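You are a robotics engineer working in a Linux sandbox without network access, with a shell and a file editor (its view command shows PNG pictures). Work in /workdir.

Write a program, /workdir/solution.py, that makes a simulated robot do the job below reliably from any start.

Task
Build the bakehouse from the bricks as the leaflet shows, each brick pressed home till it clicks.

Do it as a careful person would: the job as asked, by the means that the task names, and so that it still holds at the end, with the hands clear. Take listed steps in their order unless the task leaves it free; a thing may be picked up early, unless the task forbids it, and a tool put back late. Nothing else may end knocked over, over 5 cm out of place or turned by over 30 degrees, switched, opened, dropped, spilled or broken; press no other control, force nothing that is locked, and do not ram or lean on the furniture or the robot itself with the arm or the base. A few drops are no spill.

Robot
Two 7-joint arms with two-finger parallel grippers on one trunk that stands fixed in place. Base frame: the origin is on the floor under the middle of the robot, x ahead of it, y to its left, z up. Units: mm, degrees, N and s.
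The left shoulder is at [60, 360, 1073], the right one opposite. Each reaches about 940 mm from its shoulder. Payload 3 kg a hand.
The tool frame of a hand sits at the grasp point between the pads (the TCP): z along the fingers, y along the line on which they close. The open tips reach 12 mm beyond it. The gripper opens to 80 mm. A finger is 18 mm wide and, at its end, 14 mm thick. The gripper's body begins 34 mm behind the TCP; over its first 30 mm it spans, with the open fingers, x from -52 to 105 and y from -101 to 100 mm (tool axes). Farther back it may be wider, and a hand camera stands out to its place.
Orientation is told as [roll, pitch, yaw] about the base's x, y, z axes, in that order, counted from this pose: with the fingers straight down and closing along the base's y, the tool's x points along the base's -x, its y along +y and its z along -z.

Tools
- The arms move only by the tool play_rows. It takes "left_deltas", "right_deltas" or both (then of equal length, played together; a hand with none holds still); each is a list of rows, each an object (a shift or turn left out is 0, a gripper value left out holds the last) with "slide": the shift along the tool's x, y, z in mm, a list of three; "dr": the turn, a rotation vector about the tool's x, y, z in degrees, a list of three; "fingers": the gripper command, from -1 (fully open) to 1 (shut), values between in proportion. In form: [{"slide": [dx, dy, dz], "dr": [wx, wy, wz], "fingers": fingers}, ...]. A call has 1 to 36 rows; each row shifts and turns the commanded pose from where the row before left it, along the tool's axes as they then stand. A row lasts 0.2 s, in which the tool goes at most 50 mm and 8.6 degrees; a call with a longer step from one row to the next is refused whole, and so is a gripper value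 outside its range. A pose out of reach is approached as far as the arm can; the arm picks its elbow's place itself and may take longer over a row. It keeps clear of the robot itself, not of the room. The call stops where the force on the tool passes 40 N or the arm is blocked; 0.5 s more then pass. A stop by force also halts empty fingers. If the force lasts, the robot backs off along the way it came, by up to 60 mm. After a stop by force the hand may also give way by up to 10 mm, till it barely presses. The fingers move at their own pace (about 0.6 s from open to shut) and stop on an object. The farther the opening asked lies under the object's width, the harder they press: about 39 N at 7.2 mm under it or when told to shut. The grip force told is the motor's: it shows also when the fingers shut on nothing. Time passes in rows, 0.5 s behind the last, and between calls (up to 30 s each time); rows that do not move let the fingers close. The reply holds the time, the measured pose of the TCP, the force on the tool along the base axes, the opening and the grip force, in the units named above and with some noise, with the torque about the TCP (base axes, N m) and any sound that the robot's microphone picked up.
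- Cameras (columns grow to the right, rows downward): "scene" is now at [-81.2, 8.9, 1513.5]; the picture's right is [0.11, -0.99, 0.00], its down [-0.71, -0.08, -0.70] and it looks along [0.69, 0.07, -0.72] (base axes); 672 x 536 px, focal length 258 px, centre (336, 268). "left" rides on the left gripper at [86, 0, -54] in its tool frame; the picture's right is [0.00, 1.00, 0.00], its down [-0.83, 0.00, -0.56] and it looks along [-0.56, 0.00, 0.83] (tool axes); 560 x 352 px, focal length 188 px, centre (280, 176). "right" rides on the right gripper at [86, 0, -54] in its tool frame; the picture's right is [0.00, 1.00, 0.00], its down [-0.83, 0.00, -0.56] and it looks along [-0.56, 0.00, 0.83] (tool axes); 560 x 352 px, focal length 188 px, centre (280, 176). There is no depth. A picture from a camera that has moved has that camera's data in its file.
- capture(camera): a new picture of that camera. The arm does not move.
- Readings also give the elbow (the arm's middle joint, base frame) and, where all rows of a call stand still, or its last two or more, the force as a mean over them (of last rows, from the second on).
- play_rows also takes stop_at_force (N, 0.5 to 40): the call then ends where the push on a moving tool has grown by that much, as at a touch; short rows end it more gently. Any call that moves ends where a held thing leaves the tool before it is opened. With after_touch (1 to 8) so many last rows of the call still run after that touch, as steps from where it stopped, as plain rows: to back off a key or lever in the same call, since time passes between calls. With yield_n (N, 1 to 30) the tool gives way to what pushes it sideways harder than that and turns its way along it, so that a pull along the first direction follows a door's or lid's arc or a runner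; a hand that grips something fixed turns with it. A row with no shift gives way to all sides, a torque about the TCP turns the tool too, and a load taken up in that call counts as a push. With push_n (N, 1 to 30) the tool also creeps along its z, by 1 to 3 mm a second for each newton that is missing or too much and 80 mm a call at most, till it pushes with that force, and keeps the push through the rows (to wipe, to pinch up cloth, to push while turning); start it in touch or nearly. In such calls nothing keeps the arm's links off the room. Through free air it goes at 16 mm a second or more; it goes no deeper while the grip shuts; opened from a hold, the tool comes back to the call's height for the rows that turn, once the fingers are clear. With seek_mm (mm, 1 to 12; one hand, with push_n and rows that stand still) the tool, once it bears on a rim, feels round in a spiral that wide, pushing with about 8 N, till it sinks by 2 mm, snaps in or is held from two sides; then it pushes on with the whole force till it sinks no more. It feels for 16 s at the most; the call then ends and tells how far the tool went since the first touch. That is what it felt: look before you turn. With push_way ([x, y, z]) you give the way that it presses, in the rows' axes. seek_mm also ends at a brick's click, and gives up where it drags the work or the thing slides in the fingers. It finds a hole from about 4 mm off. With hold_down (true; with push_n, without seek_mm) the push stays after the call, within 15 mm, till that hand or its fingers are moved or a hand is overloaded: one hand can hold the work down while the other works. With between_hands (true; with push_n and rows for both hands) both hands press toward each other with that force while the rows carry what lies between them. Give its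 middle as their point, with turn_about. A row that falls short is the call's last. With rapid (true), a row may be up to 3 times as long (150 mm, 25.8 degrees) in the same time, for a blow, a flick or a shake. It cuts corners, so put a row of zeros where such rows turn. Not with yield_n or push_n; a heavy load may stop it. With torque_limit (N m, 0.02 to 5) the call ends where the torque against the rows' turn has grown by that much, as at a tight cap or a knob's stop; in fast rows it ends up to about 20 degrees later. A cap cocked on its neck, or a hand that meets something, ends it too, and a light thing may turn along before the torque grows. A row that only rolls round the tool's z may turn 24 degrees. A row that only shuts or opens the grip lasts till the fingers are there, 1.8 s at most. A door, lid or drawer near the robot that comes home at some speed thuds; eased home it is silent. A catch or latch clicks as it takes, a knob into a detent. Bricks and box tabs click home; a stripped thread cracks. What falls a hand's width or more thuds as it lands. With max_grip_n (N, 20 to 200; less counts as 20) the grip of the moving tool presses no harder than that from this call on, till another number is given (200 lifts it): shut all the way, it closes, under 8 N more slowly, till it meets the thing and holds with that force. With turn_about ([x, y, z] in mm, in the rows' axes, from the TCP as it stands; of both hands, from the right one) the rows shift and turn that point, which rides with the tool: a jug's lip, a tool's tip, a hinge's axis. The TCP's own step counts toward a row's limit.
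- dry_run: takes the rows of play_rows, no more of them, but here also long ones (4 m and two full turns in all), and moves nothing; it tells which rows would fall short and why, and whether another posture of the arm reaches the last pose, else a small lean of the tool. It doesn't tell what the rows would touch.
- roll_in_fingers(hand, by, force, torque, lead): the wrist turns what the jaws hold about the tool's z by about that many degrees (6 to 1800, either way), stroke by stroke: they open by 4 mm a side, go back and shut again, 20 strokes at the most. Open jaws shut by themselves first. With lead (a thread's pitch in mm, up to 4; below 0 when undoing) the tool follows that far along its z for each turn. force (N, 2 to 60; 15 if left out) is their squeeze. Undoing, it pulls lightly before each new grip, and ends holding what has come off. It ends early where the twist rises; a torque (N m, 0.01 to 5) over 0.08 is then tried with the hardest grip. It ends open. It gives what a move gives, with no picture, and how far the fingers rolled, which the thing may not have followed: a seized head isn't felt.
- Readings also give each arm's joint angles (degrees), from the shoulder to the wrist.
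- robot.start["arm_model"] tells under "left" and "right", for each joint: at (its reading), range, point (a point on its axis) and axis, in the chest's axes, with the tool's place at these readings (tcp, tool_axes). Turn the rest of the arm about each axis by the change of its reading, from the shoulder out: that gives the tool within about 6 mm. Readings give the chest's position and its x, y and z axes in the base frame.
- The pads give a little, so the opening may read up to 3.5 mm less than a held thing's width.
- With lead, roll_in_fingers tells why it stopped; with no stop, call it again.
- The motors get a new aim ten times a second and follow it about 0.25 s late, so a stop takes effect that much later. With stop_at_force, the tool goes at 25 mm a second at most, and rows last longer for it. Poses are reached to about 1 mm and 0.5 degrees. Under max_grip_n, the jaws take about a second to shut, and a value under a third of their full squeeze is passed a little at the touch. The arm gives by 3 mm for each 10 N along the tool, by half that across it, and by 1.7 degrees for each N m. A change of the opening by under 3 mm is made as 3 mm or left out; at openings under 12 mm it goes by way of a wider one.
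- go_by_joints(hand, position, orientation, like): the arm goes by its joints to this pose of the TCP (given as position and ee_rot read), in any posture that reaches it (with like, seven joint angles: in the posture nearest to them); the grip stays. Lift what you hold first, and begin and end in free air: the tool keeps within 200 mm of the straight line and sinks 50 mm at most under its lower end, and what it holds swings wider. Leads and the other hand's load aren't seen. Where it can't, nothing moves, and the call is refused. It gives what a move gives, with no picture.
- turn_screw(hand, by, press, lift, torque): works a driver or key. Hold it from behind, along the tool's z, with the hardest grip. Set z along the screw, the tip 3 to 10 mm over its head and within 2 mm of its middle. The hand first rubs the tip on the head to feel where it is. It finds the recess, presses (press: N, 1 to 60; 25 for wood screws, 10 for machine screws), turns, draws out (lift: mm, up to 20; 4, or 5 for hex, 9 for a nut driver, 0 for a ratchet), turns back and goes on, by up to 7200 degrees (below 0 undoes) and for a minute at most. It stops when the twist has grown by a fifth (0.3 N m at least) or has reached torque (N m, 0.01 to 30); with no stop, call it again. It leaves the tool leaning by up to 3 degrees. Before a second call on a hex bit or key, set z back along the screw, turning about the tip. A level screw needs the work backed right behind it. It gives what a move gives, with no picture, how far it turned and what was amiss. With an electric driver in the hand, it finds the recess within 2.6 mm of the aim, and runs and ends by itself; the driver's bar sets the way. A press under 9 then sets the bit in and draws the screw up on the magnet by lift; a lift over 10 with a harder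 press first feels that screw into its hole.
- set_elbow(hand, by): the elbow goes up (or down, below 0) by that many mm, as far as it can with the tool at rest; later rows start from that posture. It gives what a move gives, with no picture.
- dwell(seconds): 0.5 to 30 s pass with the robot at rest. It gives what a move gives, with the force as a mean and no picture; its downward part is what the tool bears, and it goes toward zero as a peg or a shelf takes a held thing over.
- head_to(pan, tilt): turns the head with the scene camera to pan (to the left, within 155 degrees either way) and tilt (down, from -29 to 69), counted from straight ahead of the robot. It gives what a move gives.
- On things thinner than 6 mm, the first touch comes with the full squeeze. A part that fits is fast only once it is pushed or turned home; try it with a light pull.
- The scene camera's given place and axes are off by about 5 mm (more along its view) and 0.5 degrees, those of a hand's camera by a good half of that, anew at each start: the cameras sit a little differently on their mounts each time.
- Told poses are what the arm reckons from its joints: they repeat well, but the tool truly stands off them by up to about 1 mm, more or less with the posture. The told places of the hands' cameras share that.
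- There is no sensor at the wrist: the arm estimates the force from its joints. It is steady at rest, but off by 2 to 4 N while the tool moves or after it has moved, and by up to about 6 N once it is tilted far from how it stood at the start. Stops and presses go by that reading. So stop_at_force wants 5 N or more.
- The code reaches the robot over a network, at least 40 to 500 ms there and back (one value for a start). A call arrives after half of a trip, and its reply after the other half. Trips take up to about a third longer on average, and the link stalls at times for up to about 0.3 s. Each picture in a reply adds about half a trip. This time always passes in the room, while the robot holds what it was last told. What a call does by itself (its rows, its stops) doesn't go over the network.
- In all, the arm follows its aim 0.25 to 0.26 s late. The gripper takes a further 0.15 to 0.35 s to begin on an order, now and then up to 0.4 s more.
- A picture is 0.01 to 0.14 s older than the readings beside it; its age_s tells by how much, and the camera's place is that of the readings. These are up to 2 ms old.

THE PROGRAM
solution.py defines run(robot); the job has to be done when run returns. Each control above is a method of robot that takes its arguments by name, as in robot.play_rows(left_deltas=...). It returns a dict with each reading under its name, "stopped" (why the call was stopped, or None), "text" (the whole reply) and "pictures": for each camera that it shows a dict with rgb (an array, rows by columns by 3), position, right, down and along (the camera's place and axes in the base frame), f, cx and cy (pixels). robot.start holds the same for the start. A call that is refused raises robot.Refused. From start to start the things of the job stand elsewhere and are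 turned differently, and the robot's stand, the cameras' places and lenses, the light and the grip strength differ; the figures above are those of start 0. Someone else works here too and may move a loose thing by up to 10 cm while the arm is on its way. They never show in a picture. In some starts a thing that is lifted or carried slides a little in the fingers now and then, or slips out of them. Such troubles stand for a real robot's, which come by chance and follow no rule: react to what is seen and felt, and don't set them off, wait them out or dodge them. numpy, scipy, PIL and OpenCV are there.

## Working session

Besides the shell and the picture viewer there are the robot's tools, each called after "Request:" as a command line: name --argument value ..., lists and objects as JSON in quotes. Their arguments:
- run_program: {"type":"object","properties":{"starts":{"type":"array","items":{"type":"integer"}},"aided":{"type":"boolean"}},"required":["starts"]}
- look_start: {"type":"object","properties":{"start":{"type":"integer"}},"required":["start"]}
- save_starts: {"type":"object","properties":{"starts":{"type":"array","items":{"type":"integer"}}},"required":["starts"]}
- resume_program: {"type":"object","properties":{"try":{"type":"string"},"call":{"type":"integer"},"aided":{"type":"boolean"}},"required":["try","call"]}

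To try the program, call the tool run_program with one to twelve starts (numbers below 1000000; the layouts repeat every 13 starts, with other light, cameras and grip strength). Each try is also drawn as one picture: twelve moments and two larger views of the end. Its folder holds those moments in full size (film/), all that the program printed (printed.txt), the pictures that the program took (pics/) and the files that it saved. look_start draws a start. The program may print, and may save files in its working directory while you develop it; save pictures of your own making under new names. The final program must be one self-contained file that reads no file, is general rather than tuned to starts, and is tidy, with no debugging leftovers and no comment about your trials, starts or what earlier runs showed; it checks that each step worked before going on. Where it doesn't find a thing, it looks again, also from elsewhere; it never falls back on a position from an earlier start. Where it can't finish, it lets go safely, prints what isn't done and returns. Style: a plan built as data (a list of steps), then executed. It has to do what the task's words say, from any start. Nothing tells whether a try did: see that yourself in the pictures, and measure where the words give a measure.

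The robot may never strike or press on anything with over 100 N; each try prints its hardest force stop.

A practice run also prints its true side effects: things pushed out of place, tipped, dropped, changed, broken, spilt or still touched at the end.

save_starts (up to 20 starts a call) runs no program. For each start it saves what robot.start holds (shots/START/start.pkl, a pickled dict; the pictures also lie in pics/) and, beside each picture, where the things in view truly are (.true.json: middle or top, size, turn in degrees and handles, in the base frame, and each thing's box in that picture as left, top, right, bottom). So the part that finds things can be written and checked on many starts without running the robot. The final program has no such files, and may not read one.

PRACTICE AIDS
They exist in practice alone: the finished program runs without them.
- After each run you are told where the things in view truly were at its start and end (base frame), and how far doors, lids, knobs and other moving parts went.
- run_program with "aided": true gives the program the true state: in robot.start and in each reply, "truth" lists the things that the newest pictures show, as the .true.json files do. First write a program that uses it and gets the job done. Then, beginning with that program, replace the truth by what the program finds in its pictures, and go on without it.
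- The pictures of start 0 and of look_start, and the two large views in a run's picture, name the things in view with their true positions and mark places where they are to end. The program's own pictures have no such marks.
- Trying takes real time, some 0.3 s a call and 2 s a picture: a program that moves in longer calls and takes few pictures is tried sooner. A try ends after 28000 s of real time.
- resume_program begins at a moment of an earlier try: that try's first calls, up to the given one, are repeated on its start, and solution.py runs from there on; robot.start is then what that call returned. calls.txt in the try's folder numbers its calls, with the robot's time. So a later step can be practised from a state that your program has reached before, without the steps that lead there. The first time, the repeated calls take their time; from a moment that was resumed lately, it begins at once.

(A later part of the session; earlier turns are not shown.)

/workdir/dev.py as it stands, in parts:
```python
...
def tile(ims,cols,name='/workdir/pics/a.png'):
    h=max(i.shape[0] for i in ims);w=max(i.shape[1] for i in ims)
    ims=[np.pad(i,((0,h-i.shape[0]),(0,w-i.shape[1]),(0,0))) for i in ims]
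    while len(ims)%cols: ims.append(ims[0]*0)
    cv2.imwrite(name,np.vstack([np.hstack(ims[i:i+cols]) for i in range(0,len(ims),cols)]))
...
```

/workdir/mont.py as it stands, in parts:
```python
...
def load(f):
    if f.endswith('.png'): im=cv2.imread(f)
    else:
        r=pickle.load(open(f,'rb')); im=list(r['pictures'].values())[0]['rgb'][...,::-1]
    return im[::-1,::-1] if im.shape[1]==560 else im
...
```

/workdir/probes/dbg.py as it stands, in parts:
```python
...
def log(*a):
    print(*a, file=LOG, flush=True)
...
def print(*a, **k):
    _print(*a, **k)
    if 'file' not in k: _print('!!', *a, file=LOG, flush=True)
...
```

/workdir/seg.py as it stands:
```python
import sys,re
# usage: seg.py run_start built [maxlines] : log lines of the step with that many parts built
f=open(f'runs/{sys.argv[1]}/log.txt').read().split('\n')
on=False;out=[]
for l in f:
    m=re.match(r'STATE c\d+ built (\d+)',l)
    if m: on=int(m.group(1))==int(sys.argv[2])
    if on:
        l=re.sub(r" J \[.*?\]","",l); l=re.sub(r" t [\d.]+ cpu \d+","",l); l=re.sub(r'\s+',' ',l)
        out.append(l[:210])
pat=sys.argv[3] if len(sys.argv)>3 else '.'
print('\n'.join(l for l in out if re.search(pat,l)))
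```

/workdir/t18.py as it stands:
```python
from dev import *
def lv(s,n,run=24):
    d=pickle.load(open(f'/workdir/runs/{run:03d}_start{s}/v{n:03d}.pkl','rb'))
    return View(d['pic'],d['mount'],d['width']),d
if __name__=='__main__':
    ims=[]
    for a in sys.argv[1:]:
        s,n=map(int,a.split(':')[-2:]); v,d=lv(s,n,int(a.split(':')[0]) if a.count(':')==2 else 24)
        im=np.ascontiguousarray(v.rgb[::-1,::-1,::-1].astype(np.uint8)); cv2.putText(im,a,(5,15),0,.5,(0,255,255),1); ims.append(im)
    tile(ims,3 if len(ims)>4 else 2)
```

Request:
resume_program --try "031_start106" --call 250 --aided true

```text
start 106: the program ran to its end; ended at 2532 s after 843 calls; force stops 0; side effects: none; picture: runs/033_start106/film.png
truly, at the start (base frame, mm): green base plate middle [749.0, -118.0, 745.0], turned 90.0 degrees; orange two-by-two building plate middle [738.0, 216.0, 745.0], turned 73.0 degrees; grey two-by-two brick middle [887.0, -267.0, 752.0], turned 36.0 degrees; grey two-by-two brick middle [727.0, -347.0, 752.0], turned 41.0 degrees; white two-by-six arch brick middle [888.0, -133.0, 752.0], turned -75.0 degrees; white two-by-two brick middle [616.0, -310.0, 752.0], turned -132.0 degrees; white two-by-two brick middle [655.0, 27.0, 752.0], turned 174.0 degrees; brown two-by-eight building plate middle [909.0, 169.0, 745.0], turned 153.0 degrees; red two-by-two brick middle [802.0, -406.0, 752.0], turned 173.0 degrees; red two-by-three sloped brick middle [680.0, -425.0, 752.0], turned 115.0 degrees; red two-by-three sloped brick middle [603.0, -415.0, 752.0], turned 1.0 degrees; black two-by-two brick middle [650.0, -501.0, 752.0], turned 97.0 degrees; brown two-by-two brick middle [659.0, 264.0, 752.0], turned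 10.0 degrees; yellow two-by-two sloped brick middle [689.0, -264.0, 752.0], turned -67.0 degrees; white round brick middle [796.0, 191.0, 752.0], turned -148.0 degrees
truly, at the end (base frame, mm): green base plate middle [670.0, -98.0, 745.0], turned 90.0 degrees; orange two-by-two building plate middle [686.0, -82.0, 752.0], turned 0.0 degrees; grey two-by-two brick middle [686.0, -114.0, 758.0], turned 90.0 degrees; grey two-by-two brick middle [686.0, -50.0, 758.0], turned 0.0 degrees; white two-by-six arch brick middle [686.0, -82.0, 777.0], turned -90.0 degrees; white two-by-two brick middle [686.0, -114.0, 797.0], turned -90.0 degrees; white two-by-two brick middle [686.0, -50.0, 797.0], turned -180.0 degrees; brown two-by-eight building plate middle [686.0, -82.0, 809.0], turned 90.0 degrees; red two-by-two brick middle [659.0, -203.0, 752.0], turned 179.0 degrees; red two-by-three sloped brick middle [604.0, 123.0, 752.0], turned -51.0 degrees; red two-by-three sloped brick middle [600.0, -507.0, 752.0], turned 84.0 degrees; black two-by-two brick middle [681.0, -185.0, 763.0], turned 143.0 degrees; brown two-by-two brick middle [641.0, -160.0, 762.0], turned -176.0 degrees; yellow two-by-two sloped brick middle [638.0, -105.0, 762.0], turned -53.0 degrees; white round brick middle [630.0, -240.0, 752.0], turned 141.0 degrees; brick leaflet middle [1063.0, -193.0, 873.0], turned -81.0 degrees
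3, np.float64(-15.0), 'lean after', 25)
  fit 10 ([691.0, 72.0, 749.0], 1) true ([689.0, 71.0, 752.0], 0) cpu 5
DROP ROOF aim [-12.  10.] c 646
  fit 11 ([643.0, -171.0, 754.0], 155) true ([643.0, -171.0, 755.0], 156) cpu 4
Standing the fallen red slope up.
  rescue ('right', 41, np.float64(-30.0), 'lean after', 101)
  fit 12 ([603.0, -442.0, 754.0], 91) true ([603.0, -442.0, 756.0], 90) cpu 3
Standing the fallen red slope up.
  rescue ('right', -98, np.float64(-30.0), 'lean after', 11)
  fit 13 ([601.0, -506.0, 751.0], 1) true ([600.0, -507.0, 752.0], 0) cpu 6
DROP RED aim [ 78. -24.] c 731
  fit 14 ([660.0, -197.0, 751.0], 1) true ([660.0, -198.0, 752.0], 0) cpu 4
DROP ROOF aim [ 33. -23.] c 775
  fit 15 ([599.0, -126.0, 756.0], 90) true ([599.0, -127.0, 756.0], 90) cpu 2
Standing the fallen red slope up.
  rescue ('left', 167, np.float64(-0.0), 'lean after', 40)
  fit 16 ([605.0, 123.0, 749.0], 1) true ([604.0, 123.0, 752.0], 0) cpu 6
DROP BROWN aim [ 80. -22.] c 838
  fit 17 ([639.0, -104.0, 761.0], 3) true ([641.0, -160.0, 762.0], 1) cpu 8
Standing the fallen brown brick up.
  rescue None
trouble the brown brick lies where no grip gets at it
  fit 18 ([641.0, -159.0, 762.0], 1) true ([641.0, -160.0, 762.0], 1) cpu 8
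Standing the fallen brown brick up.
  rescue None
trouble the brown brick lies where no grip gets at it
  fit 19 ([642.0, -159.0, 762.0], 2) true ([641.0, -160.0, 762.0], 1) cpu 4
Standing the fallen brown brick up.
  rescue None
trouble the brown brick lies where no grip gets at it
DROP BLACK aim [67.  9.] c 954
  fit 20 False true ([681.0, -185.0, 763.0], 119) cpu 3
  fit 21 False true ([681.0, -185.0, 763.0], 119) cpu 3
  fit 22 False true ([681.0, -185.0, 763.0], 119) cpu 3
  fit 23 False true ([681.0, -185.0, 763.0], 119) cpu 3
  fit 24 False true ([681.0, -185.0, 763.0], 119) cpu 4
  fit 25 False true ([681.0, -185.0, 763.0], 119) cpu 4
  fit 26 False true ([681.0, -185.0, 763.0], 119) cpu 4
  fit 27 ([980.0, -175.0, 751.0], 157) true ([681.0, -185.0, 763.0], 119) cpu 4
Standing the fallen black brick up.
  rescue None
trouble the black brick lies where no grip gets at it
  fit 28 ([685.0, -186.0, 757.0], 159) true ([681.0, -185.0, 763.0], 119) cpu 10
Standing the fallen black brick up.
  rescue None
trouble the black brick lies where no grip gets at it
  fit 29 ([685.0, -187.0, 761.0], 63) true ([681.0, -185.0, 763.0], 119) cpu 9
Standing the fallen black brick up.
  rescue None
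trouble the black brick lies where no grip gets at it
```

```bash
cd /workdir; head -36 runs/033_start106/printed.txt | sed 's/np.float64//; s/Standing.*//' | grep . | cut -c1-130; python - <<'P'
import cv2,glob
f=sorted(glob.glob('runs/033_start106/film/*'));print(f[-3:])
P
export OMP_NUM_THREADS=1 OPENBLAS_NUM_THREADS=1; python - <<'P'
from t18 import *
D=pickle.load(open('runs/033_start106/drops.pkl','rb'))
ims=[]
for i,n in ((18,0),(18,3),(28,2),(28,5)):
    v,d=lv(106,D[i]['first']+n,33); ims.append(np.ascontiguousarray(v.rgb[::-1,::-1,::-1].astype(np.uint8)))
tile(ims,2)
P
```

```text
DROP BROWN aim [-70. -29.] c 260
  fit 0 ([622.0, -11.0, 759.0], 92) true ([621.0, -12.0, 761.0], 90) cpu 3
  rescue None
trouble the brown brick lies where no grip gets at it
  fit 1 ([621.0, -11.0, 760.0], 90) true ([621.0, -12.0, 761.0], 90) cpu 3
  rescue ('left', 17, (-30.0), 'lean after', 10)
  fit 2 ([599.0, 44.0, 749.0], 1) true ([597.0, 44.0, 752.0], 0) cpu 3
DROP ROUND aim [ 14. -45.] c 363
  fit 3 ([632.0, -96.0, 762.0], 2) true ([631.0, -96.0, 762.0], 0) cpu 2
  rescue ('left', -6, (-15.0), 'lean after', 2)
  fit 4 ([630.0, -240.0, 752.0], 2) true ([630.0, -240.0, 752.0], 0) cpu 2
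DROP YELLOW aim [ -4. -37.] c 430
  fit 5 ([641.0, -106.0, 763.0], 0) true ([641.0, -106.0, 762.0], 0) cpu 6
  rescue None
trouble the yellow slope lies where no grip gets at it
  fit 6 ([641.0, -106.0, 763.0], 1) true ([641.0, -106.0, 762.0], 0) cpu 8
  rescue None
trouble the yellow slope lies where no grip gets at it
  fit 7 ([641.0, -106.0, 763.0], 0) true ([641.0, -106.0, 762.0], 0) cpu 6
  rescue None
trouble the yellow slope lies where no grip gets at it
DROP BLACK aim [-66. -12.] c 548
  fit 8 ([641.0, -57.0, 762.0], 174) true ([641.0, -57.0, 762.0], 172) cpu 5
  rescue ('left', -165, (50.0), 'lean after', 102)
  fit 9 ([680.0, 66.0, 753.0], 90) true ([679.0, 65.0, 756.0], 90) cpu 3
  rescue ('left', 43, (-15.0), 'lean after', 25)
  fit 10 ([691.0, 72.0, 749.0], 1) true ([689.0, 71.0, 752.0], 0) cpu 5
DROP ROOF aim [-12.  10.] c 646
['runs/033_start106/film/09_1743s.png', 'runs/033_start106/film/10_2142s.png', 'runs/033_start106/film/11_2532s.png']
```

View /workdir/pics/a.png

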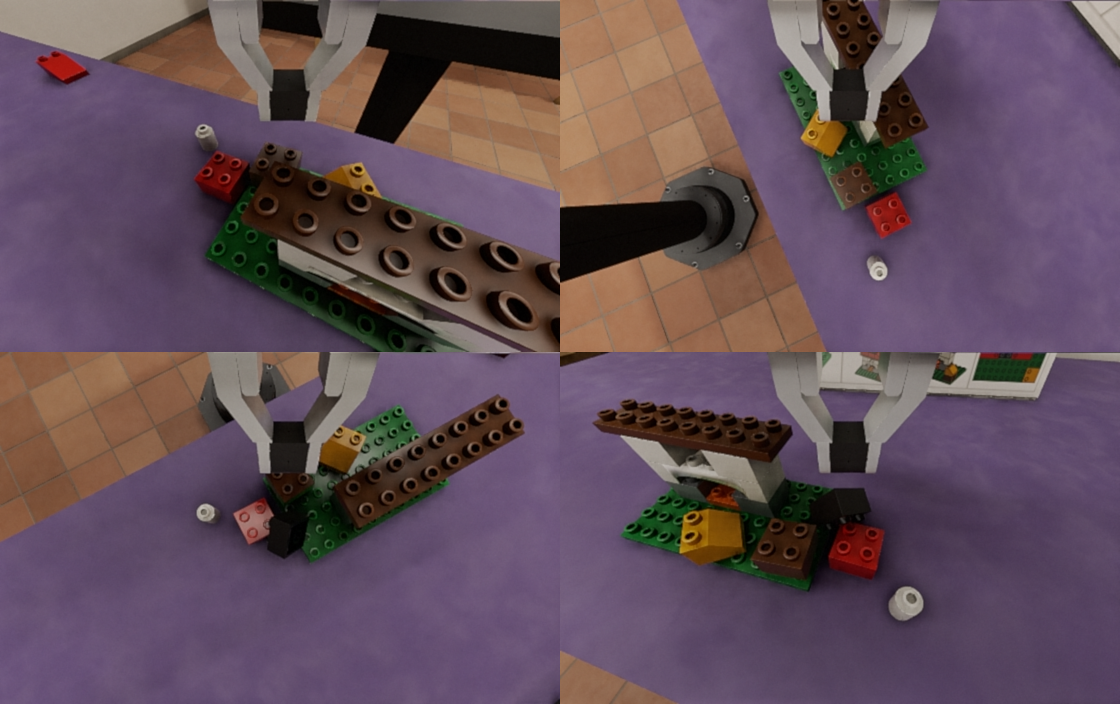

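```bash
cd /workdir && python seg.py 031_start102 11 'bear|PUSHED|RUB|PRESS|seat|settled' | cut -c1-190; python seg.py 031_start103 1 'PUSHED|RUB|seat|settled|load|measure' | cut -c1-150;  python seg.py 031_start103 3 'PUSHED|RUB|seat|settled|load|measure' | cut -c1-150
```

```text
 seat: part off [ 4.09 1.16 32.39 0.1 -0.3 -0.36]
 seat: part off [-0.14 1.29 7.4 -0.29 0.1 0.42]
 settled [ 0.14 0.17 0.14 0.24 -0.2 -0.16]
 bear c385 l 9 at [708.4 -65.1 769.9] off [ 3.64 2.91 -11.87 -0.19 0.68 0.04] F [-1.3, -0.1, 18.4] w 30.8 
 bear c386 l 4 at [708.1 -65.1 769.6] off [ 4.47 4.69 -15.93 -0.69 0.88 0.05] F [1.7, -1.2, 23.8] w 30.8 
 bear c387 l 4 at [706.7 -64.5 765.3] off [ 3.53 3.89 -14.6 -0.32 0.48 0.14] F [-1.9, 0.5, 5.2] w 30.8 ['heard: click']
 bear c388 l 9 at [710. -68.1 777.7] off [ 2.7 3.7 -12.25 -0.59 0.58 0.04] F [-0.2, -0.9, -1.6] w 30.8 
 PUSHED gap 11.79 clicked True brown brick tool off home [ 2.04 3.5 -11.66 -0.84 0.4 0.16]
 PRESS left [ 64. -32. 42.3]
 bear c396 l 9 at [711.6 -68. 781.9] off [ 0.29 2.36 -9.31 -0.5 0.2 0.22] F [-0.3, -0.8, 13.9] w 0.0 
 bear c397 l 6 at [711.5 -67.9 781.9] off [ 0.65 4.15 -18.05 -0.8 0.3 0.22] F [-0.2, -0.5, 25.4] w 0.0 
 bear c398 l 4 at [711.5 -68. 781.8] off [ 0.7 4.83 -20.48 -0.7 0.3 0.22] F [-2.4, 1.1, 30.4] w 0.0 
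 bear c399 l 11 at [711.5 -67.9 782. ] off [-0.15 -0.12 -1.15 -0.3 0.1 0.22] F [-0.9, -0.8, 3.6] w 0.0 
 PUSHED gap -0.05 clicked False bare
 load [-0.1 0.09 -0. -0. 0. 0.17] 0.42
 measure green base plate [695.29 12.44 738.72 0.38 0.3 -58.8 ] 0.47
 load [-0.21 -0.02 -0. -0. 0. -0.01] 0.54
 seat: part off [-0.3 1.08 32.2 0.1 -0.1 -0.5 ]
 measure green base plate [695.13 12.33 738.94 0.43 0.25 -58.8 ] 0.45
 load [-0.5 0. -0. -0. 0. -0.13] 0.57
 seat: part off [ 1.26 0.04 7.3 0. -0.1 -0.13]
 settled [ 0.5 0.4 -0.61 0. 0.1 0.27]
 RUB 0.7 2.2
 RUB 2.0 3.8
 PUSHED gap 4.1 clicked False grey brick tool off home [-0.19 0.44 -4.1 -0. -0.2 -0.27]
 measure green base plate [694.62 11.44 738.73 0.29 0.25 -59.11] 0.47
 load [-0.76 0.02 -0. 0. 0. -0.06] 0.53
 seat: part off [ 1.35 0.08 31.9 0. -0.1 0.15]
 measure green base plate [694.73 11.26 738.93 0.43 0.25 -59.11] 0.46
 load [-0.5 0.04 -0. 0. 0. -0.05] 0.54
 seat: part off [ 1.44 0.23 7.4 -0.4 0.1 -0.34]
 settled [-0.01 0.21 0.2 0.1 0. -0.04]
 PUSHED gap 0.1 clicked True grey brick tool off home [-0.12 -0.93 -0.1 0. -0. 0.04]
 load [-0.23 0.06 0.15 -0. -0. 0.31] 0.65
 load [ 0.27 0.04 -0. -0. -0. 0. ] 0.48
 measure green base plate [695.22 12.56 738.98 0.51 0.15 -59.34] 0.53
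 load [ 0.27 0. -0. -0. -0. -0. ] 0.53
 seat: part off [-0.54 -0.44 32.3 0.1 -0. -0.26]
 measure green base plate [695.05 12.55 738.9 0.41 0.27 -59.35] 0.5
 load [ 0.15 -0.02 -0. 0. 0. -0.02] 0.52
 seat: part off [-0.37 -0.4 7.3 0.1 0. 0.23]
 settled [ 0.27 0.34 0.7 -0.2 -0. -0.27]
 RUB 0.7 2.2
 RUB 2.0 3.8
 PUSHED gap 4.1 clicked False white arch tool off home [-0.08 0.7 -4.1 -0.1 0.1 0.27]
 measure green base plate [693.63 11.81 738.67 0.29 0.24 -59.38] 0.54
 load [ 0.33 0.11 -0. 0. -0. 0.03] 0.54
 seat: part off [ 0.12 -0.91 33.2 0.1 0.1 -0.19]
 measure green base plate [693.63 11.84 738.92 0.41 0.27 -59.39] 0.48
 load [ 0.25 0.06 -0. -0. 0. 0.03] 0.54
 seat: part off [ 0.77 0.23 6.9 -0.1 -0.3 0.32]
 settled [-0.67 0.23 -0.1 0.1 0. -0.08]
 PUSHED gap 0.2 clicked True white arch tool off home [ 0.58 -0.28 -0.2 0. -0.1 0.08]
```

```bash
cd /workdir && python - <<'P'
import glob,re
n=0
for f in sorted(glob.glob('runs/02[456]_*/log.txt')+glob.glob('runs/031_*/log.txt')):
    L=open(f).read().split('\n')
    for i,l in enumerate(L):
        m=re.match(r'   bear c(\d+) \w \d+ .*off \[(.*?)\] F \[(.*?)\]',l)
        if m:
            n+=1
            off=[float(x) for x in m[2].split()]; F=[float(x) for x in m[3].split(',')]
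            if off[2]<-7 and F[2]<0.75*-off[2] :
                print(f[5:-8],re.sub(' +',' ',l)[:200])
print(n)
P
sed -n 386,389p runs/031_start102/calls.txt
```

```text
024_start10  bear c263 l 4 at [669.7 23.7 819.2] off [ -4.74 0.74 -14.45 -0.06 -0.68 0.11] F [-1.7, 0.8, 2.7] w 30.8 stopped in row 4 (left hand): the force on the tool passed its limit a 
024_start7  bear c723 l 5 at [651.2 125.7 868.9] off [ -4.02 2.89 -11.41 -0.05 -0.4 0.01] F [-0.1, -0.1, 2.5] w 14.6 stopped in row 5 (left hand): the force on the tool passed its limit a 
026_start25  bear c167 r 4 at [733.3 13.9 764.2] off [ 0.51 -2.99 -12.54 0.74 0.1 0.1 ] F [0.6, -0.3, 2.8] w 31.1 stopped in row 4 (right hand): the force on the tool passed its limit ['heard: click']
026_start30  bear c344 r 5 at [ 616.7 -178.7 822.6] off [ -4.18 0.01 -11.12 0.02 -0.72 -0.1 ] F [-1.3, -1.7, 0.6] w 31.4 stopped in row 5 (right hand): the force on the tool passed its limit ['heard: click']
026_start30  bear c408 r 3 at [ 652.6 -179.9 846. ] off [-0.69 -2.12 -9.66 0.04 -0.18 -0.01] F [-0.9, -1.1, 4.3] w 31.4 stopped in row 3 (right hand): the force on the tool passed its limit 
031_start102  bear c387 l 4 at [706.7 -64.5 765.3] off [ 3.53 3.89 -14.6 -0.32 0.48 0.14] F [-1.9, 0.5, 5.2] w 30.8 ['heard: click']
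031_start102  bear c388 l 9 at [710. -68.1 777.7] off [ 2.7 3.7 -12.25 -0.59 0.58 0.04] F [-0.2, -0.9, -1.6] w 30.8 
2492
386 834.0 s play_rows
387 836.1 s play_rows
388 838.7 s play_rows
389 840.2 s play_rows
```

```bash
cd /workdir && ls && cat build.sh && wc -l src/*.py && cat src/a_model.py
```

```text
__pycache__
build.sh
col.py
colrows.pkl
dev.py
drops.json
ed.py
geo.py
gm.py
lib0.py
mont.py
pics
probes
rectleaf.py
runs
seatdata.py
seg.py
shots
simplan.py
solution.py
src
src_024
src_026
src_031
st.py
start0
t1.py
t10.py
t11.py
t12.py
t13.py
t14.py
t15.py
t16.py
t17.py
t18.py
t19.py
t2.py
t20.py
t21.py
t22.py
t23.py
t24.py
t25.py
t26.py
t27.py
t28.py
t29.py
t3.py
t30.py
t31.py
t32.py
t33.py
t34.py
t35.py
t36.py
t37.py
t4.py
t5.py
t6.py
t7.py
t8.py
t9.py
vis0.py
work
#!/bin/bash
# usage: build.sh [extra files...]
cd /workdir
python - "$@" <<'P'
import glob,sys
parts=[open(f).read().strip('\n') for f in sorted(glob.glob('src/[a-y]_*.py'))+sys.argv[1:]]
open('solution.py','w').write('\n\n\n'.join(parts)+'\n')
P
python -m py_compile solution.py
   202 src/a_model.py
   533 src/b_vision.py
   254 src/c_arm.py
   165 src/d_map.py
   367 src/e_planner.py
   524 src/f_builder.py
  2045 total
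"""Builds the brick bakehouse of the leaflet with two arms and their hand cameras.

Units are mm and degrees. A pose is a 4 x 4 matrix. A part's frame sits in the middle of its
underside, x along its length (down the slope, if it has one) and z up.
"""
from collections import Counter, namedtuple
from functools import lru_cache
from itertools import product

import cv2
import numpy as np
from scipy.optimize import least_squares, linear_sum_assignment
from scipy.spatial import ConvexHull
from scipy.spatial.transform import Rotation

# ------------------------------------------------------------------------------------------
# Geometry


def pose(xyz=(0, 0, 0), turn=(0, 0, 0)):
    matrix = np.eye(4)
    matrix[:3, :3] = Rotation.from_rotvec(turn, degrees=True).as_matrix()
    matrix[:3, 3] = xyz
    return matrix


def flat(x, y, z, yaw=0.0):
    return pose((x, y, z), (0, 0, yaw))


def six(matrix):
    """A pose as its shift and its rotation vector."""
    return np.r_[matrix[:3, 3], Rotation.from_matrix(matrix[:3, :3]).as_rotvec(degrees=True)]


def shifted(matrix, by):
    return pose(by) @ matrix


def at_height(matrix, z):
    return shifted(matrix, (0, 0, z - matrix[2, 3]))


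def carry(matrix, points):
    return np.asarray(points, float) @ matrix[:3, :3].T + matrix[:3, 3]


def yaw_of(matrix):
    return np.degrees(np.arctan2(matrix[1, 0], matrix[0, 0]))


def level(matrix, z):
    """A pose laid flat at a height."""
    return flat(*matrix[:2, 3], z, yaw_of(matrix))


def wrap(angle, period=360.0):
    return (angle + period / 2) % period - period / 2


def corners(xs, ys, zs):
    return np.array([(x, y, z) for x in xs for y in ys for z in zs], float)


def hull(points):
    return cv2.convexHull(np.asarray(points, np.float32)[:, :2].copy())[:, 0]


inv = np.linalg.inv
norm = np.linalg.norm

# ------------------------------------------------------------------------------------------
# The parts

PITCH, BRICK, PLATE, PLAY, LIP = 16.0, 19.2, 6.4, 0.2, 6.7
STUD_HEIGHT, STUD_RADIUS, HOLE_RADIUS, HOLE_DEPTH = 4.2, 4.68, 2.85, 3.8
WALL, TUBE_RADIUS = 3.0, 6.6
TOP, SIDES, SLANT, STUD_WALLS, STUD_TOP, HOLE_WALL, HOLE_FLOOR, HOLLOW, SHADES = 0, 1, 5, 6, 10, 11, 12, 13, 14
CIRCLE = np.array([(np.cos(a), np.sin(a), 0) for a in np.linspace(0, 2 * np.pi, 17)])


class Solid:
    """Faces in drawing order, each with the number of the shade it takes."""

    def __init__(self):
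        self.faces = []
        self.holes = np.zeros((0, 3))

    def add(self, polygons, shade):
        polygons = np.array(polygons, float)
        normal = np.cross(polygons[0], np.roll(polygons[0], -1, 0)).sum(0)
        self.faces.append((polygons, normal, shade))

    def add_prism(self, profile, y0, y1):
        """A profile in x and z, anticlockwise, drawn out along y."""
        edges = list(zip(profile, profile[1:] + profile[:1]))
        for (x0, z0), (x1, z1) in sorted(edges, key=lambda e: -e[1][0] + e[0][0]):
            shade = (SIDES + 2 + (z1 > z0) if x0 == x1 else TOP if z0 == z1 and x1 < x0 else SLANT)
            self.add([[(x0, y0, z0), (x0, y1, z0), (x1, y1, z1), (x1, y0, z1)]], shade)
        self.add([[(x, y0, z) for x, z in profile]], SIDES)
        self.add([[(x, y1, z) for x, z in profile[::-1]]], SIDES + 1)
        return self

    def add_cylinders(self, feet, radius, height, wall_shade, top_shade):
        rim, up = feet[:, None] + CIRCLE * radius, np.array([0, 0, height])
        for i in range(16):
            self.add(np.stack([rim[:, i], rim[:, i + 1], rim[:, i + 1] + up, rim[:, i] + up], 1),
                     wall_shade + i // 4)
        self.add(rim[:, :-1] + up, top_shade)


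class Kind(Solid):
    """One kind of part: its looks and its measures."""

    def __init__(self, name, colour, long, wide, height, form="block"):
        super().__init__()
        self.name, self.colour, self.height, self.form = name, colour, height, form
        self.half = a, b = long * PITCH / 2 - PLAY, wide * PITCH / 2 - PLAY
        self.shape = (long, wide, height, form)
        self.period = {"slope": 360, "round": 30}.get(form, 90 if long == wide else 180)
        columns = 1 if form == "slope" else long
        studs = np.array([((i - (long - 1) / 2) * PITCH, (j - (wide - 1) / 2) * PITCH, height)
                          for i in range(columns) for j in range(wide)])
        if form == "round":
            self.add_cylinders(np.zeros((1, 3)), a, height, SIDES, TOP)
        else:
            profile = [(-a, 0), (a, 0), (a, height), (-a, height)]
            if form == "slope":
                profile[2:3] = [(a, LIP), (PITCH - PLAY - a, height)]
            if form == "arch":
                profile[1:1] = [(-32 * np.cos(t), 12.8 * np.sin(t)) for t in np.linspace(0, np.pi, 11)]
            self.add_prism(profile, -b, b)
        self.add_underside(long)
        self.add_cylinders(studs, STUD_RADIUS, STUD_HEIGHT, STUD_WALLS, STUD_TOP)
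        self.holes = studs + (0, 0, STUD_HEIGHT)
        self.add(self.holes[:, None] + CIRCLE[:-1] * HOLE_RADIUS, HOLE_WALL)
        points = np.concatenate([polygons.reshape(-1, 3) for polygons, _, _ in self.faces])
        self.shell = points[ConvexHull(points).vertices]
        top = height + STUD_HEIGHT
        self.box = corners((-a, a), (-b, b), (0, top))
        low, ridge = (LIP + 1, 13 - a) if form == "slope" else (top, 0)
        self.column = np.array([(x, y, z) for y in (-b, b)
                                for x, z in ((-a, -200), (a, -200), (a, low), (ridge, top), (-a, top))])
        self.slant = np.array([top - low, 0, a - ridge]) / np.hypot(top - low, a - ridge)

    def add_underside(self, long):
        a, b = self.half
        if self.form == "round":
            self.add([CIRCLE[:0:-1] * a], SLANT)
            self.add([CIRCLE[:0:-1] * STUD_RADIUS], HOLLOW)
        elif self.form != "arch":
            tubes = np.array([((i + 1 - long / 2) * PITCH, 0, 0) for i in range(long - 1)])[:, None]
            self.add([[(x * (a - WALL), y * (b - WALL), 0) for x, y in ((-1, -1), (-1, 1), (1, 1), (1, -1))]], HOLLOW)
            self.add(tubes + CIRCLE[:0:-1] * TUBE_RADIUS, SLANT)
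            self.add(tubes + CIRCLE[:0:-1] * STUD_RADIUS, HOLLOW)

    @property
    def middle(self):
        return self.box.mean(0)

    def stances(self, at):
        """The poses in which the part looks just as it does in the given one."""
        return [at @ flat(0, 0, 0, yaw) for yaw in range(0, 360, self.period)]


BASE = Kind("green base plate", "green", 10, 6, PLATE)
ORANGE = Kind("orange plate", "orange", 2, 2, PLATE)
GREY = Kind("grey brick", "neutral", 2, 2, BRICK)
ARCH = Kind("white arch", "neutral", 6, 2, BRICK, "arch")
WHITE = Kind("white brick", "neutral", 2, 2, BRICK)
BEAM = Kind("long brown plate", "brown", 8, 2, PLATE)
RED = Kind("red brick", "red", 2, 2, BRICK)
ROOF = Kind("red slope", "red", 3, 2, BRICK, "slope")
BLACK = Kind("black brick", "neutral", 2, 2, BRICK)
BROWN = Kind("brown brick", "brown", 2, 2, BRICK)
ROUND = Kind("white round brick", "neutral", 1, 1, BRICK, "round")
YELLOW = Kind("yellow slope", "yellow", 2, 2, BRICK, "slope")
KINDS = [BASE, ORANGE, GREY, ARCH, WHITE, BEAM, RED, ROOF, BLACK, BROWN, ROUND, YELLOW]
UNKNOWN = Kind("unknown thing", None, 3, 3, 30)
PAD = Solid().add_prism([(-9, -5), (9, -5), (9, 12.5), (-9, 12.5)], -4.7, 4.7)

# ------------------------------------------------------------------------------------------
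# The plan: the leaflet's steps on the base plate, each part with its pose in the plate's frame

Step = namedtuple("Step", "number kind at")
PLAN = [
    Step(2, ORANGE, flat(-16, 16, 6.4)),
    Step(3, GREY, flat(-48, 16, 6.4)),
    Step(3, GREY, flat(16, 16, 6.4)),
    Step(4, ARCH, flat(-16, 16, 25.6)),
    Step(5, WHITE, flat(-48, 16, 44.8)),
    Step(5, WHITE, flat(16, 16, 44.8)),
    Step(6, BEAM, flat(-16, 16, 64.0)),
    Step(7, RED, flat(-16, 16, 70.4)),
    Step(7, ROOF, flat(-56, 16, 70.4, 180)),
    Step(7, ROOF, flat(24, 16, 70.4)),
    Step(8, BLACK, flat(-16, 16, 89.6)),
    Step(9, BROWN, flat(64, -32, 6.4)),
    Step(10, ROUND, flat(-8, 24, 108.8)),
    Step(10, YELLOW, flat(64, -32, 25.6)),
]
```

```bash
cd /workdir && cat src/c_arm.py
```

```text
# ------------------------------------------------------------------------------------------
# The arms

DOWN = pose(turn=(0, 180, 0))
OPEN, SHUT, TIP = 80.0, 0.0, 12.5
ROW_SHIFT, ROW_TURN, ROWS_PER_CALL = 40.0, 8.0, 36
PUSHES = (15, 27, 31)
HOME, ENGAGED, LED_IN = 1.5, 2.2, 3.4  # a part less high than this over its seat is home, fast, or over its studs


class Trouble(Exception):
    """A move or a check failed; the step may be tried again."""


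def hand_pose(xyz, yaw, tilt=0.0):
    """At yaw 0 the camera is on the robot's side of the fingers; a tilt raises the camera."""
    return flat(*xyz, yaw) @ pose(turn=(0, tilt, 0)) @ DOWN


def heading(tool):
    return np.degrees(np.arctan2(-tool[1, 0] - tool[0, 1], tool[1, 1] - tool[0, 0]))


def yaw_and_lean(tool):
    """Splits a hand's orientation into a turn about the vertical and a lean in the turned axes."""
    return heading(tool), six(flat(0, 0, 0, -heading(tool)) @ tool @ DOWN)[3:]


class Arm:
    """One arm with its gripper and its camera. aim is the pose that it was last told, load what it holds."""

    WRIST_REACH, ROLL_MIDDLE, ROLL_RANGE = 714.0, -45.0, 152.0

    def __init__(self, robot, side):
        self.robot, self.side = robot, side
        self.sign = 1 if side == "left" else -1
        self.shoulder = np.add(robot.start["chest position"], (60, 360 * self.sign, 0))
        self.home = hand_pose(self.shoulder + (580, 120 * self.sign, -100), -33 * self.sign)
        self.mount, self.load = np.eye(4), None
        self.reply, self.heard = robot.start, Counter()
        self.aim = self.tool

    def call(self, control, **arguments):
        """Uses a control of the robot, keeps its readings and counts the sounds."""
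        try:
            self.reply = {**self.reply, **getattr(self.robot, control)(**arguments)}
        except self.robot.Refused as refusal:
            self.aim = self.tool
            raise Trouble(f"the {self.side} arm refused a move ({refusal})") from None
        for line in self.reply["text"].splitlines():
            if "heard" in line:
                self.heard.update({sound: line.count(sound) for sound in ("click", "pop")})

    @property
    def tool(self):
        turn = Rotation.from_euler("xyz", self.reply[self.side + "_ee_rot"], degrees=True)
        return pose(self.reply[self.side + "_position"], turn.as_rotvec(degrees=True)) @ DOWN

    @property
    def width(self):
        return self.reply[self.side + "_width"]

    def spans(self, kind):
        """Whether the fingers stand as far apart as when they grip a part by its sides."""
        return abs(self.width - (2 * kind.half[1] - 0.8)) < 2

    @property
    def give(self):
        """How far the hand gives way for each newton from below: in the tool, and about shoulder and elbow."""
        tool, up = self.tool, np.array([0, 0, 1.0])
        give = 0.15 * (up + tool[2, 2] * tool[:3, 2])
        for pivot, stiffness in ((self.shoulder, 2.6e6), (self.reply[self.side + "_elbow"], 2.1e6)):
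            lever = tool[:3, 3] - pivot
            give += np.cross(np.cross(lever, up), lever) / stiffness
        return give

    @property
    def twisted(self):
        """Whether the arm has drifted out of its natural posture, in which no shoulder joint nears its end."""
        joints = self.reply[self.side + "_joint angles"]
        return joints[1] < 3 or abs(joints[0] + self.sign * self.azimuth(self.aim[:3, 3])) > 70

    def azimuth(self, points):
        return np.degrees(np.arctan2(points[..., 1] - self.shoulder[1], points[..., 0] - self.shoulder[0]))

    def roll(self, tool, shifts=0):
        """How far the last joint stands from the middle of its range."""
        return wrap(self.sign * (heading(tool) - self.azimuth(tool[:3, 3] + shifts)) - self.ROLL_MIDDLE)

    def spare_reach(self, tool, shifts=0):
        flange = tool[:3, 3] + shifts - 207 * tool[:3, 2] - self.shoulder
        along = flange @ tool[:3, 2]
        return self.WRIST_REACH - np.hypot(np.sqrt((flange ** 2).sum(-1) - along ** 2) - 88, along)

    def reaches(self, tool, shifts=0, spare=0):
        """Whether the arm can take a pose, or that pose under each of several shifts."""
        return (self.spare_reach(tool, shifts) >= spare) & (abs(self.roll(tool, shifts)) <= self.ROLL_RANGE - spare / 2)

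    def drawn_in(self, tool):
        """The pose, shifted toward the shoulder if it lies beyond reach."""
        inward = np.r_[(self.shoulder - tool[:3, 3])[:2], 0]
        while self.spare_reach(tool) < 0:
            tool = shifted(tool, 2 * inward / norm(inward))
        return tool

    def way(self, start, goal, step=ROW_SHIFT):
        """Poses from start to goal, one a row, turning the way that the last joint allows."""
        (yaw, lean), (_, last_lean) = yaw_and_lean(start), yaw_and_lean(goal)
        swing = self.azimuth(goal[:3, 3]) - self.azimuth(start[:3, 3])
        turn = self.sign * (self.roll(goal) - self.roll(start)) + swing
        shift = goal[:3, 3] - start[:3, 3]
        count = int(max(norm(shift) / step, np.hypot(turn, norm(last_lean - lean)) / ROW_TURN)) + 1
        return [flat(*(start[:3, 3] + s * shift), yaw + s * turn) @ pose(turn=lean + s * (last_lean - lean)) @ DOWN
                for s in np.arange(1, count + 1) / count]

    def route(self, start, goal, step=ROW_SHIFT):
        """The way from start to goal, bent toward the shoulder where it would lead beyond reach."""
        poses = [start]
        for tool in self.way(start, goal, step):
            poses += self.way(poses[-1], self.drawn_in(tool), step + 5)
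        return poses[1:]

    def play(self, poses, width=None, pressing=False, **options):
        """Runs through poses, one a row; tells whether the hand ended where it was aimed."""
        rows = []
        for goal in poses[:ROWS_PER_CALL]:
            step = six(inv(self.aim) @ goal).round(3)
            rows.append({"slide": step[:3].tolist(), "dr": step[3:].tolist()})
            self.aim = goal
        if width is not None:
            rows[0]["fingers"] = float(np.clip(1 - width / 40, -1, 1))
        self.call("play_rows", **{self.side + "_deltas": rows}, **options)
        off = six(inv(self.aim) @ self.tool)
        done = not self.reply["stopped"] and (pressing or norm(off[:3]) < 2.5 and norm(off[3:]) < 1.5)
        if not done:
            self.aim = self.tool
        if self.load and self.width < 5:
            lost, self.load = self.load.kind, None
            raise Trouble(f"the {lost.name} has left the fingers")
        return done

    def move(self, *goals, width=None):
        """Goes through free air by way of the goals; falling a little short is made up for once."""
        poses = self.route(self.aim, goals[0])
        for goal in goals[1:]:
            poses += poses[-1:] + self.route(poses[-1], goal)
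        for first in range(0, len(poses), ROWS_PER_CALL):
            batch = poses[first:first + ROWS_PER_CALL]
            if self.play(batch, width):
                continue
            if not self.reply["stopped"] and norm(self.aim[:3, 3] - batch[-1][:3, 3]) < 40:
                self.play(self.way(self.aim, batch[-1]))
            if self.reply["stopped"] or norm(six(inv(batch[-1]) @ self.tool)) > 6:
                raise Trouble(f"the {self.side} hand didn't get where it was sent")

    def swing_home(self):
        """Goes home in the natural posture, from high over the table."""
        self.call("go_by_joints", hand=self.side, position=self.home[:3, 3].tolist(),
                  orientation=[0, 0, heading(self.home)], like=[-12, 15, 0, 110, 0, 55, -45])
        self.aim = self.tool

    def feel(self, goal):
        """Goes down to a goal, the last bit slowly; tells whether the hand touched something on the way."""
        self.aim = self.tool
        near = shifted(goal, (0, 0, np.clip(self.aim[2, 3] - goal[2, 3], 0, 6)))
        poses = self.way(self.aim, near, 5) + self.way(near, goal, 2)
        for first in range(0, len(poses), ROWS_PER_CALL):
            if not self.play(poses[first:first + ROWS_PER_CALL], stop_at_force=7):
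                break
        if not self.reply["stopped"] and norm(six(inv(goal) @ self.tool)) > 6:
            raise Trouble(f"the {self.side} hand didn't get all the way down")
        return bool(self.reply["stopped"])

    def settle(self, goal, swing):
        """Gets to a nearby goal precisely. The joints stick on small steps, so every try swings out first."""
        aim = goal @ inv(self.tool) @ self.aim
        for _ in range(5):
            out = shifted(aim, swing) @ flat(0, 0, 0, 2)
            if not self.play([out, out, aim, aim]) and self.reply["stopped"]:
                raise Trouble(f"the {self.side} hand met something")
            miss = six(inv(self.tool) @ goal)
            if norm(miss[:3]) < 0.3 and norm(miss[3:]) < 0.35:
                return
            aim = aim @ pose(0.8 * miss[:3], 0.8 * miss[3:])

    def bear(self, rest, force):
        """Presses straight down with a force, or eases off at 0. rest is the aim at which the hand just touches."""
        touch, goal = (shifted(rest, -push * self.give) for push in (0, force))
        poses = self.way(self.aim, touch, 2.5) if self.aim[2, 3] > touch[2, 3] else []
        poses += self.way(poses[-1] if poses else self.aim, goal, 2.5)
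        return self.play(poses + [goal] * 2, pressing=True)

    def wipe(self, poses):
        """Runs through poses while pressing lightly downward."""
        self.play(poses, push_n=7, push_way=(-self.aim[2, :3]).tolist())
        self.aim = self.tool

    def rub(self, rest, inner, outer):
        """Circles outward while bearing down lightly, so that the studs find their way in."""
        middle = shifted(rest, -4.5 * self.give)
        spiral = [shifted(middle, radius * np.array([np.cos(angle), np.sin(angle), 0]))
                  for radius, angle in zip(np.linspace(inner, outer, 33), np.linspace(0, 6 * np.pi, 33))]
        self.bear(rest, 4.5)
        return self.play(spiral + [middle] * 2, pressing=True)

    def push_home(self, height, rubs=()):
        """Presses until it clicks with the hand at a height, or as hard as is safe, and eases off again.
        While the hand stays high, it rubs round and presses anew. Returns how far over that height it stayed."""
        clicks, seat = self.heard["click"], shifted(self.aim, (0, 0, height - self.tool[2, 3]))

        def gap():
            return self.tool[2, 3] - height

        def rest():
            return shifted(seat, (0, 0, gap()))

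        def press(touch):
            for force in PUSHES:
                if not self.bear(touch, force):
                    return False
                if gap() < (ENGAGED if self.heard["click"] > clicks else -LED_IN):
                    break
                touch = rest()
            return True

        bearing = press(shifted(seat, (0, 0, 1)))
        for radii in rubs:
            if bearing and gap() > ENGAGED:
                bearing = self.rub(rest(), *radii) and press(rest())
        if bearing:
            self.bear(rest(), 0)
        return gap()

    def rise(self, height):
        self.move(shifted(self.aim, (0, 0, height)))

    def set_fingers(self, width, squeeze=200):
        self.play([self.aim], width, max_grip_n=squeeze)

    def look(self):
        self.call("capture", camera=self.side)
        return View(self.reply["pictures"][self.side], self.mount, self.width)

    def overhead(self, place, height):
        """The pose from which the camera looks straight down on a place, or as nearly as the arm reaches."""
        yaw, distance = self.azimuth(np.asarray(place)), max(norm(place - self.shoulder[:2]) - 40, 610)
        return self.drawn_in(hand_pose(carry(flat(*self.shoulder[:2], height, yaw), (distance, 0, 0)), yaw + 180, 35))

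    def stations(self, place):
        """Poses from which the camera sees what stands on a place from all round."""
        turns = ((-135, 30), (-140, 0), (-90, 30), (-45, 0), (0, 30), (45, 0), (140, 0))
        poses = [hand_pose(place + (0, 0, 12), self.azimuth(place) + self.sign * (roll + self.ROLL_MIDDLE), tilt)
                 @ pose((10, 0, -65 - tilt)) for roll, tilt in turns]
        return [tool for tool in poses if self.spare_reach(tool) < 290]
```

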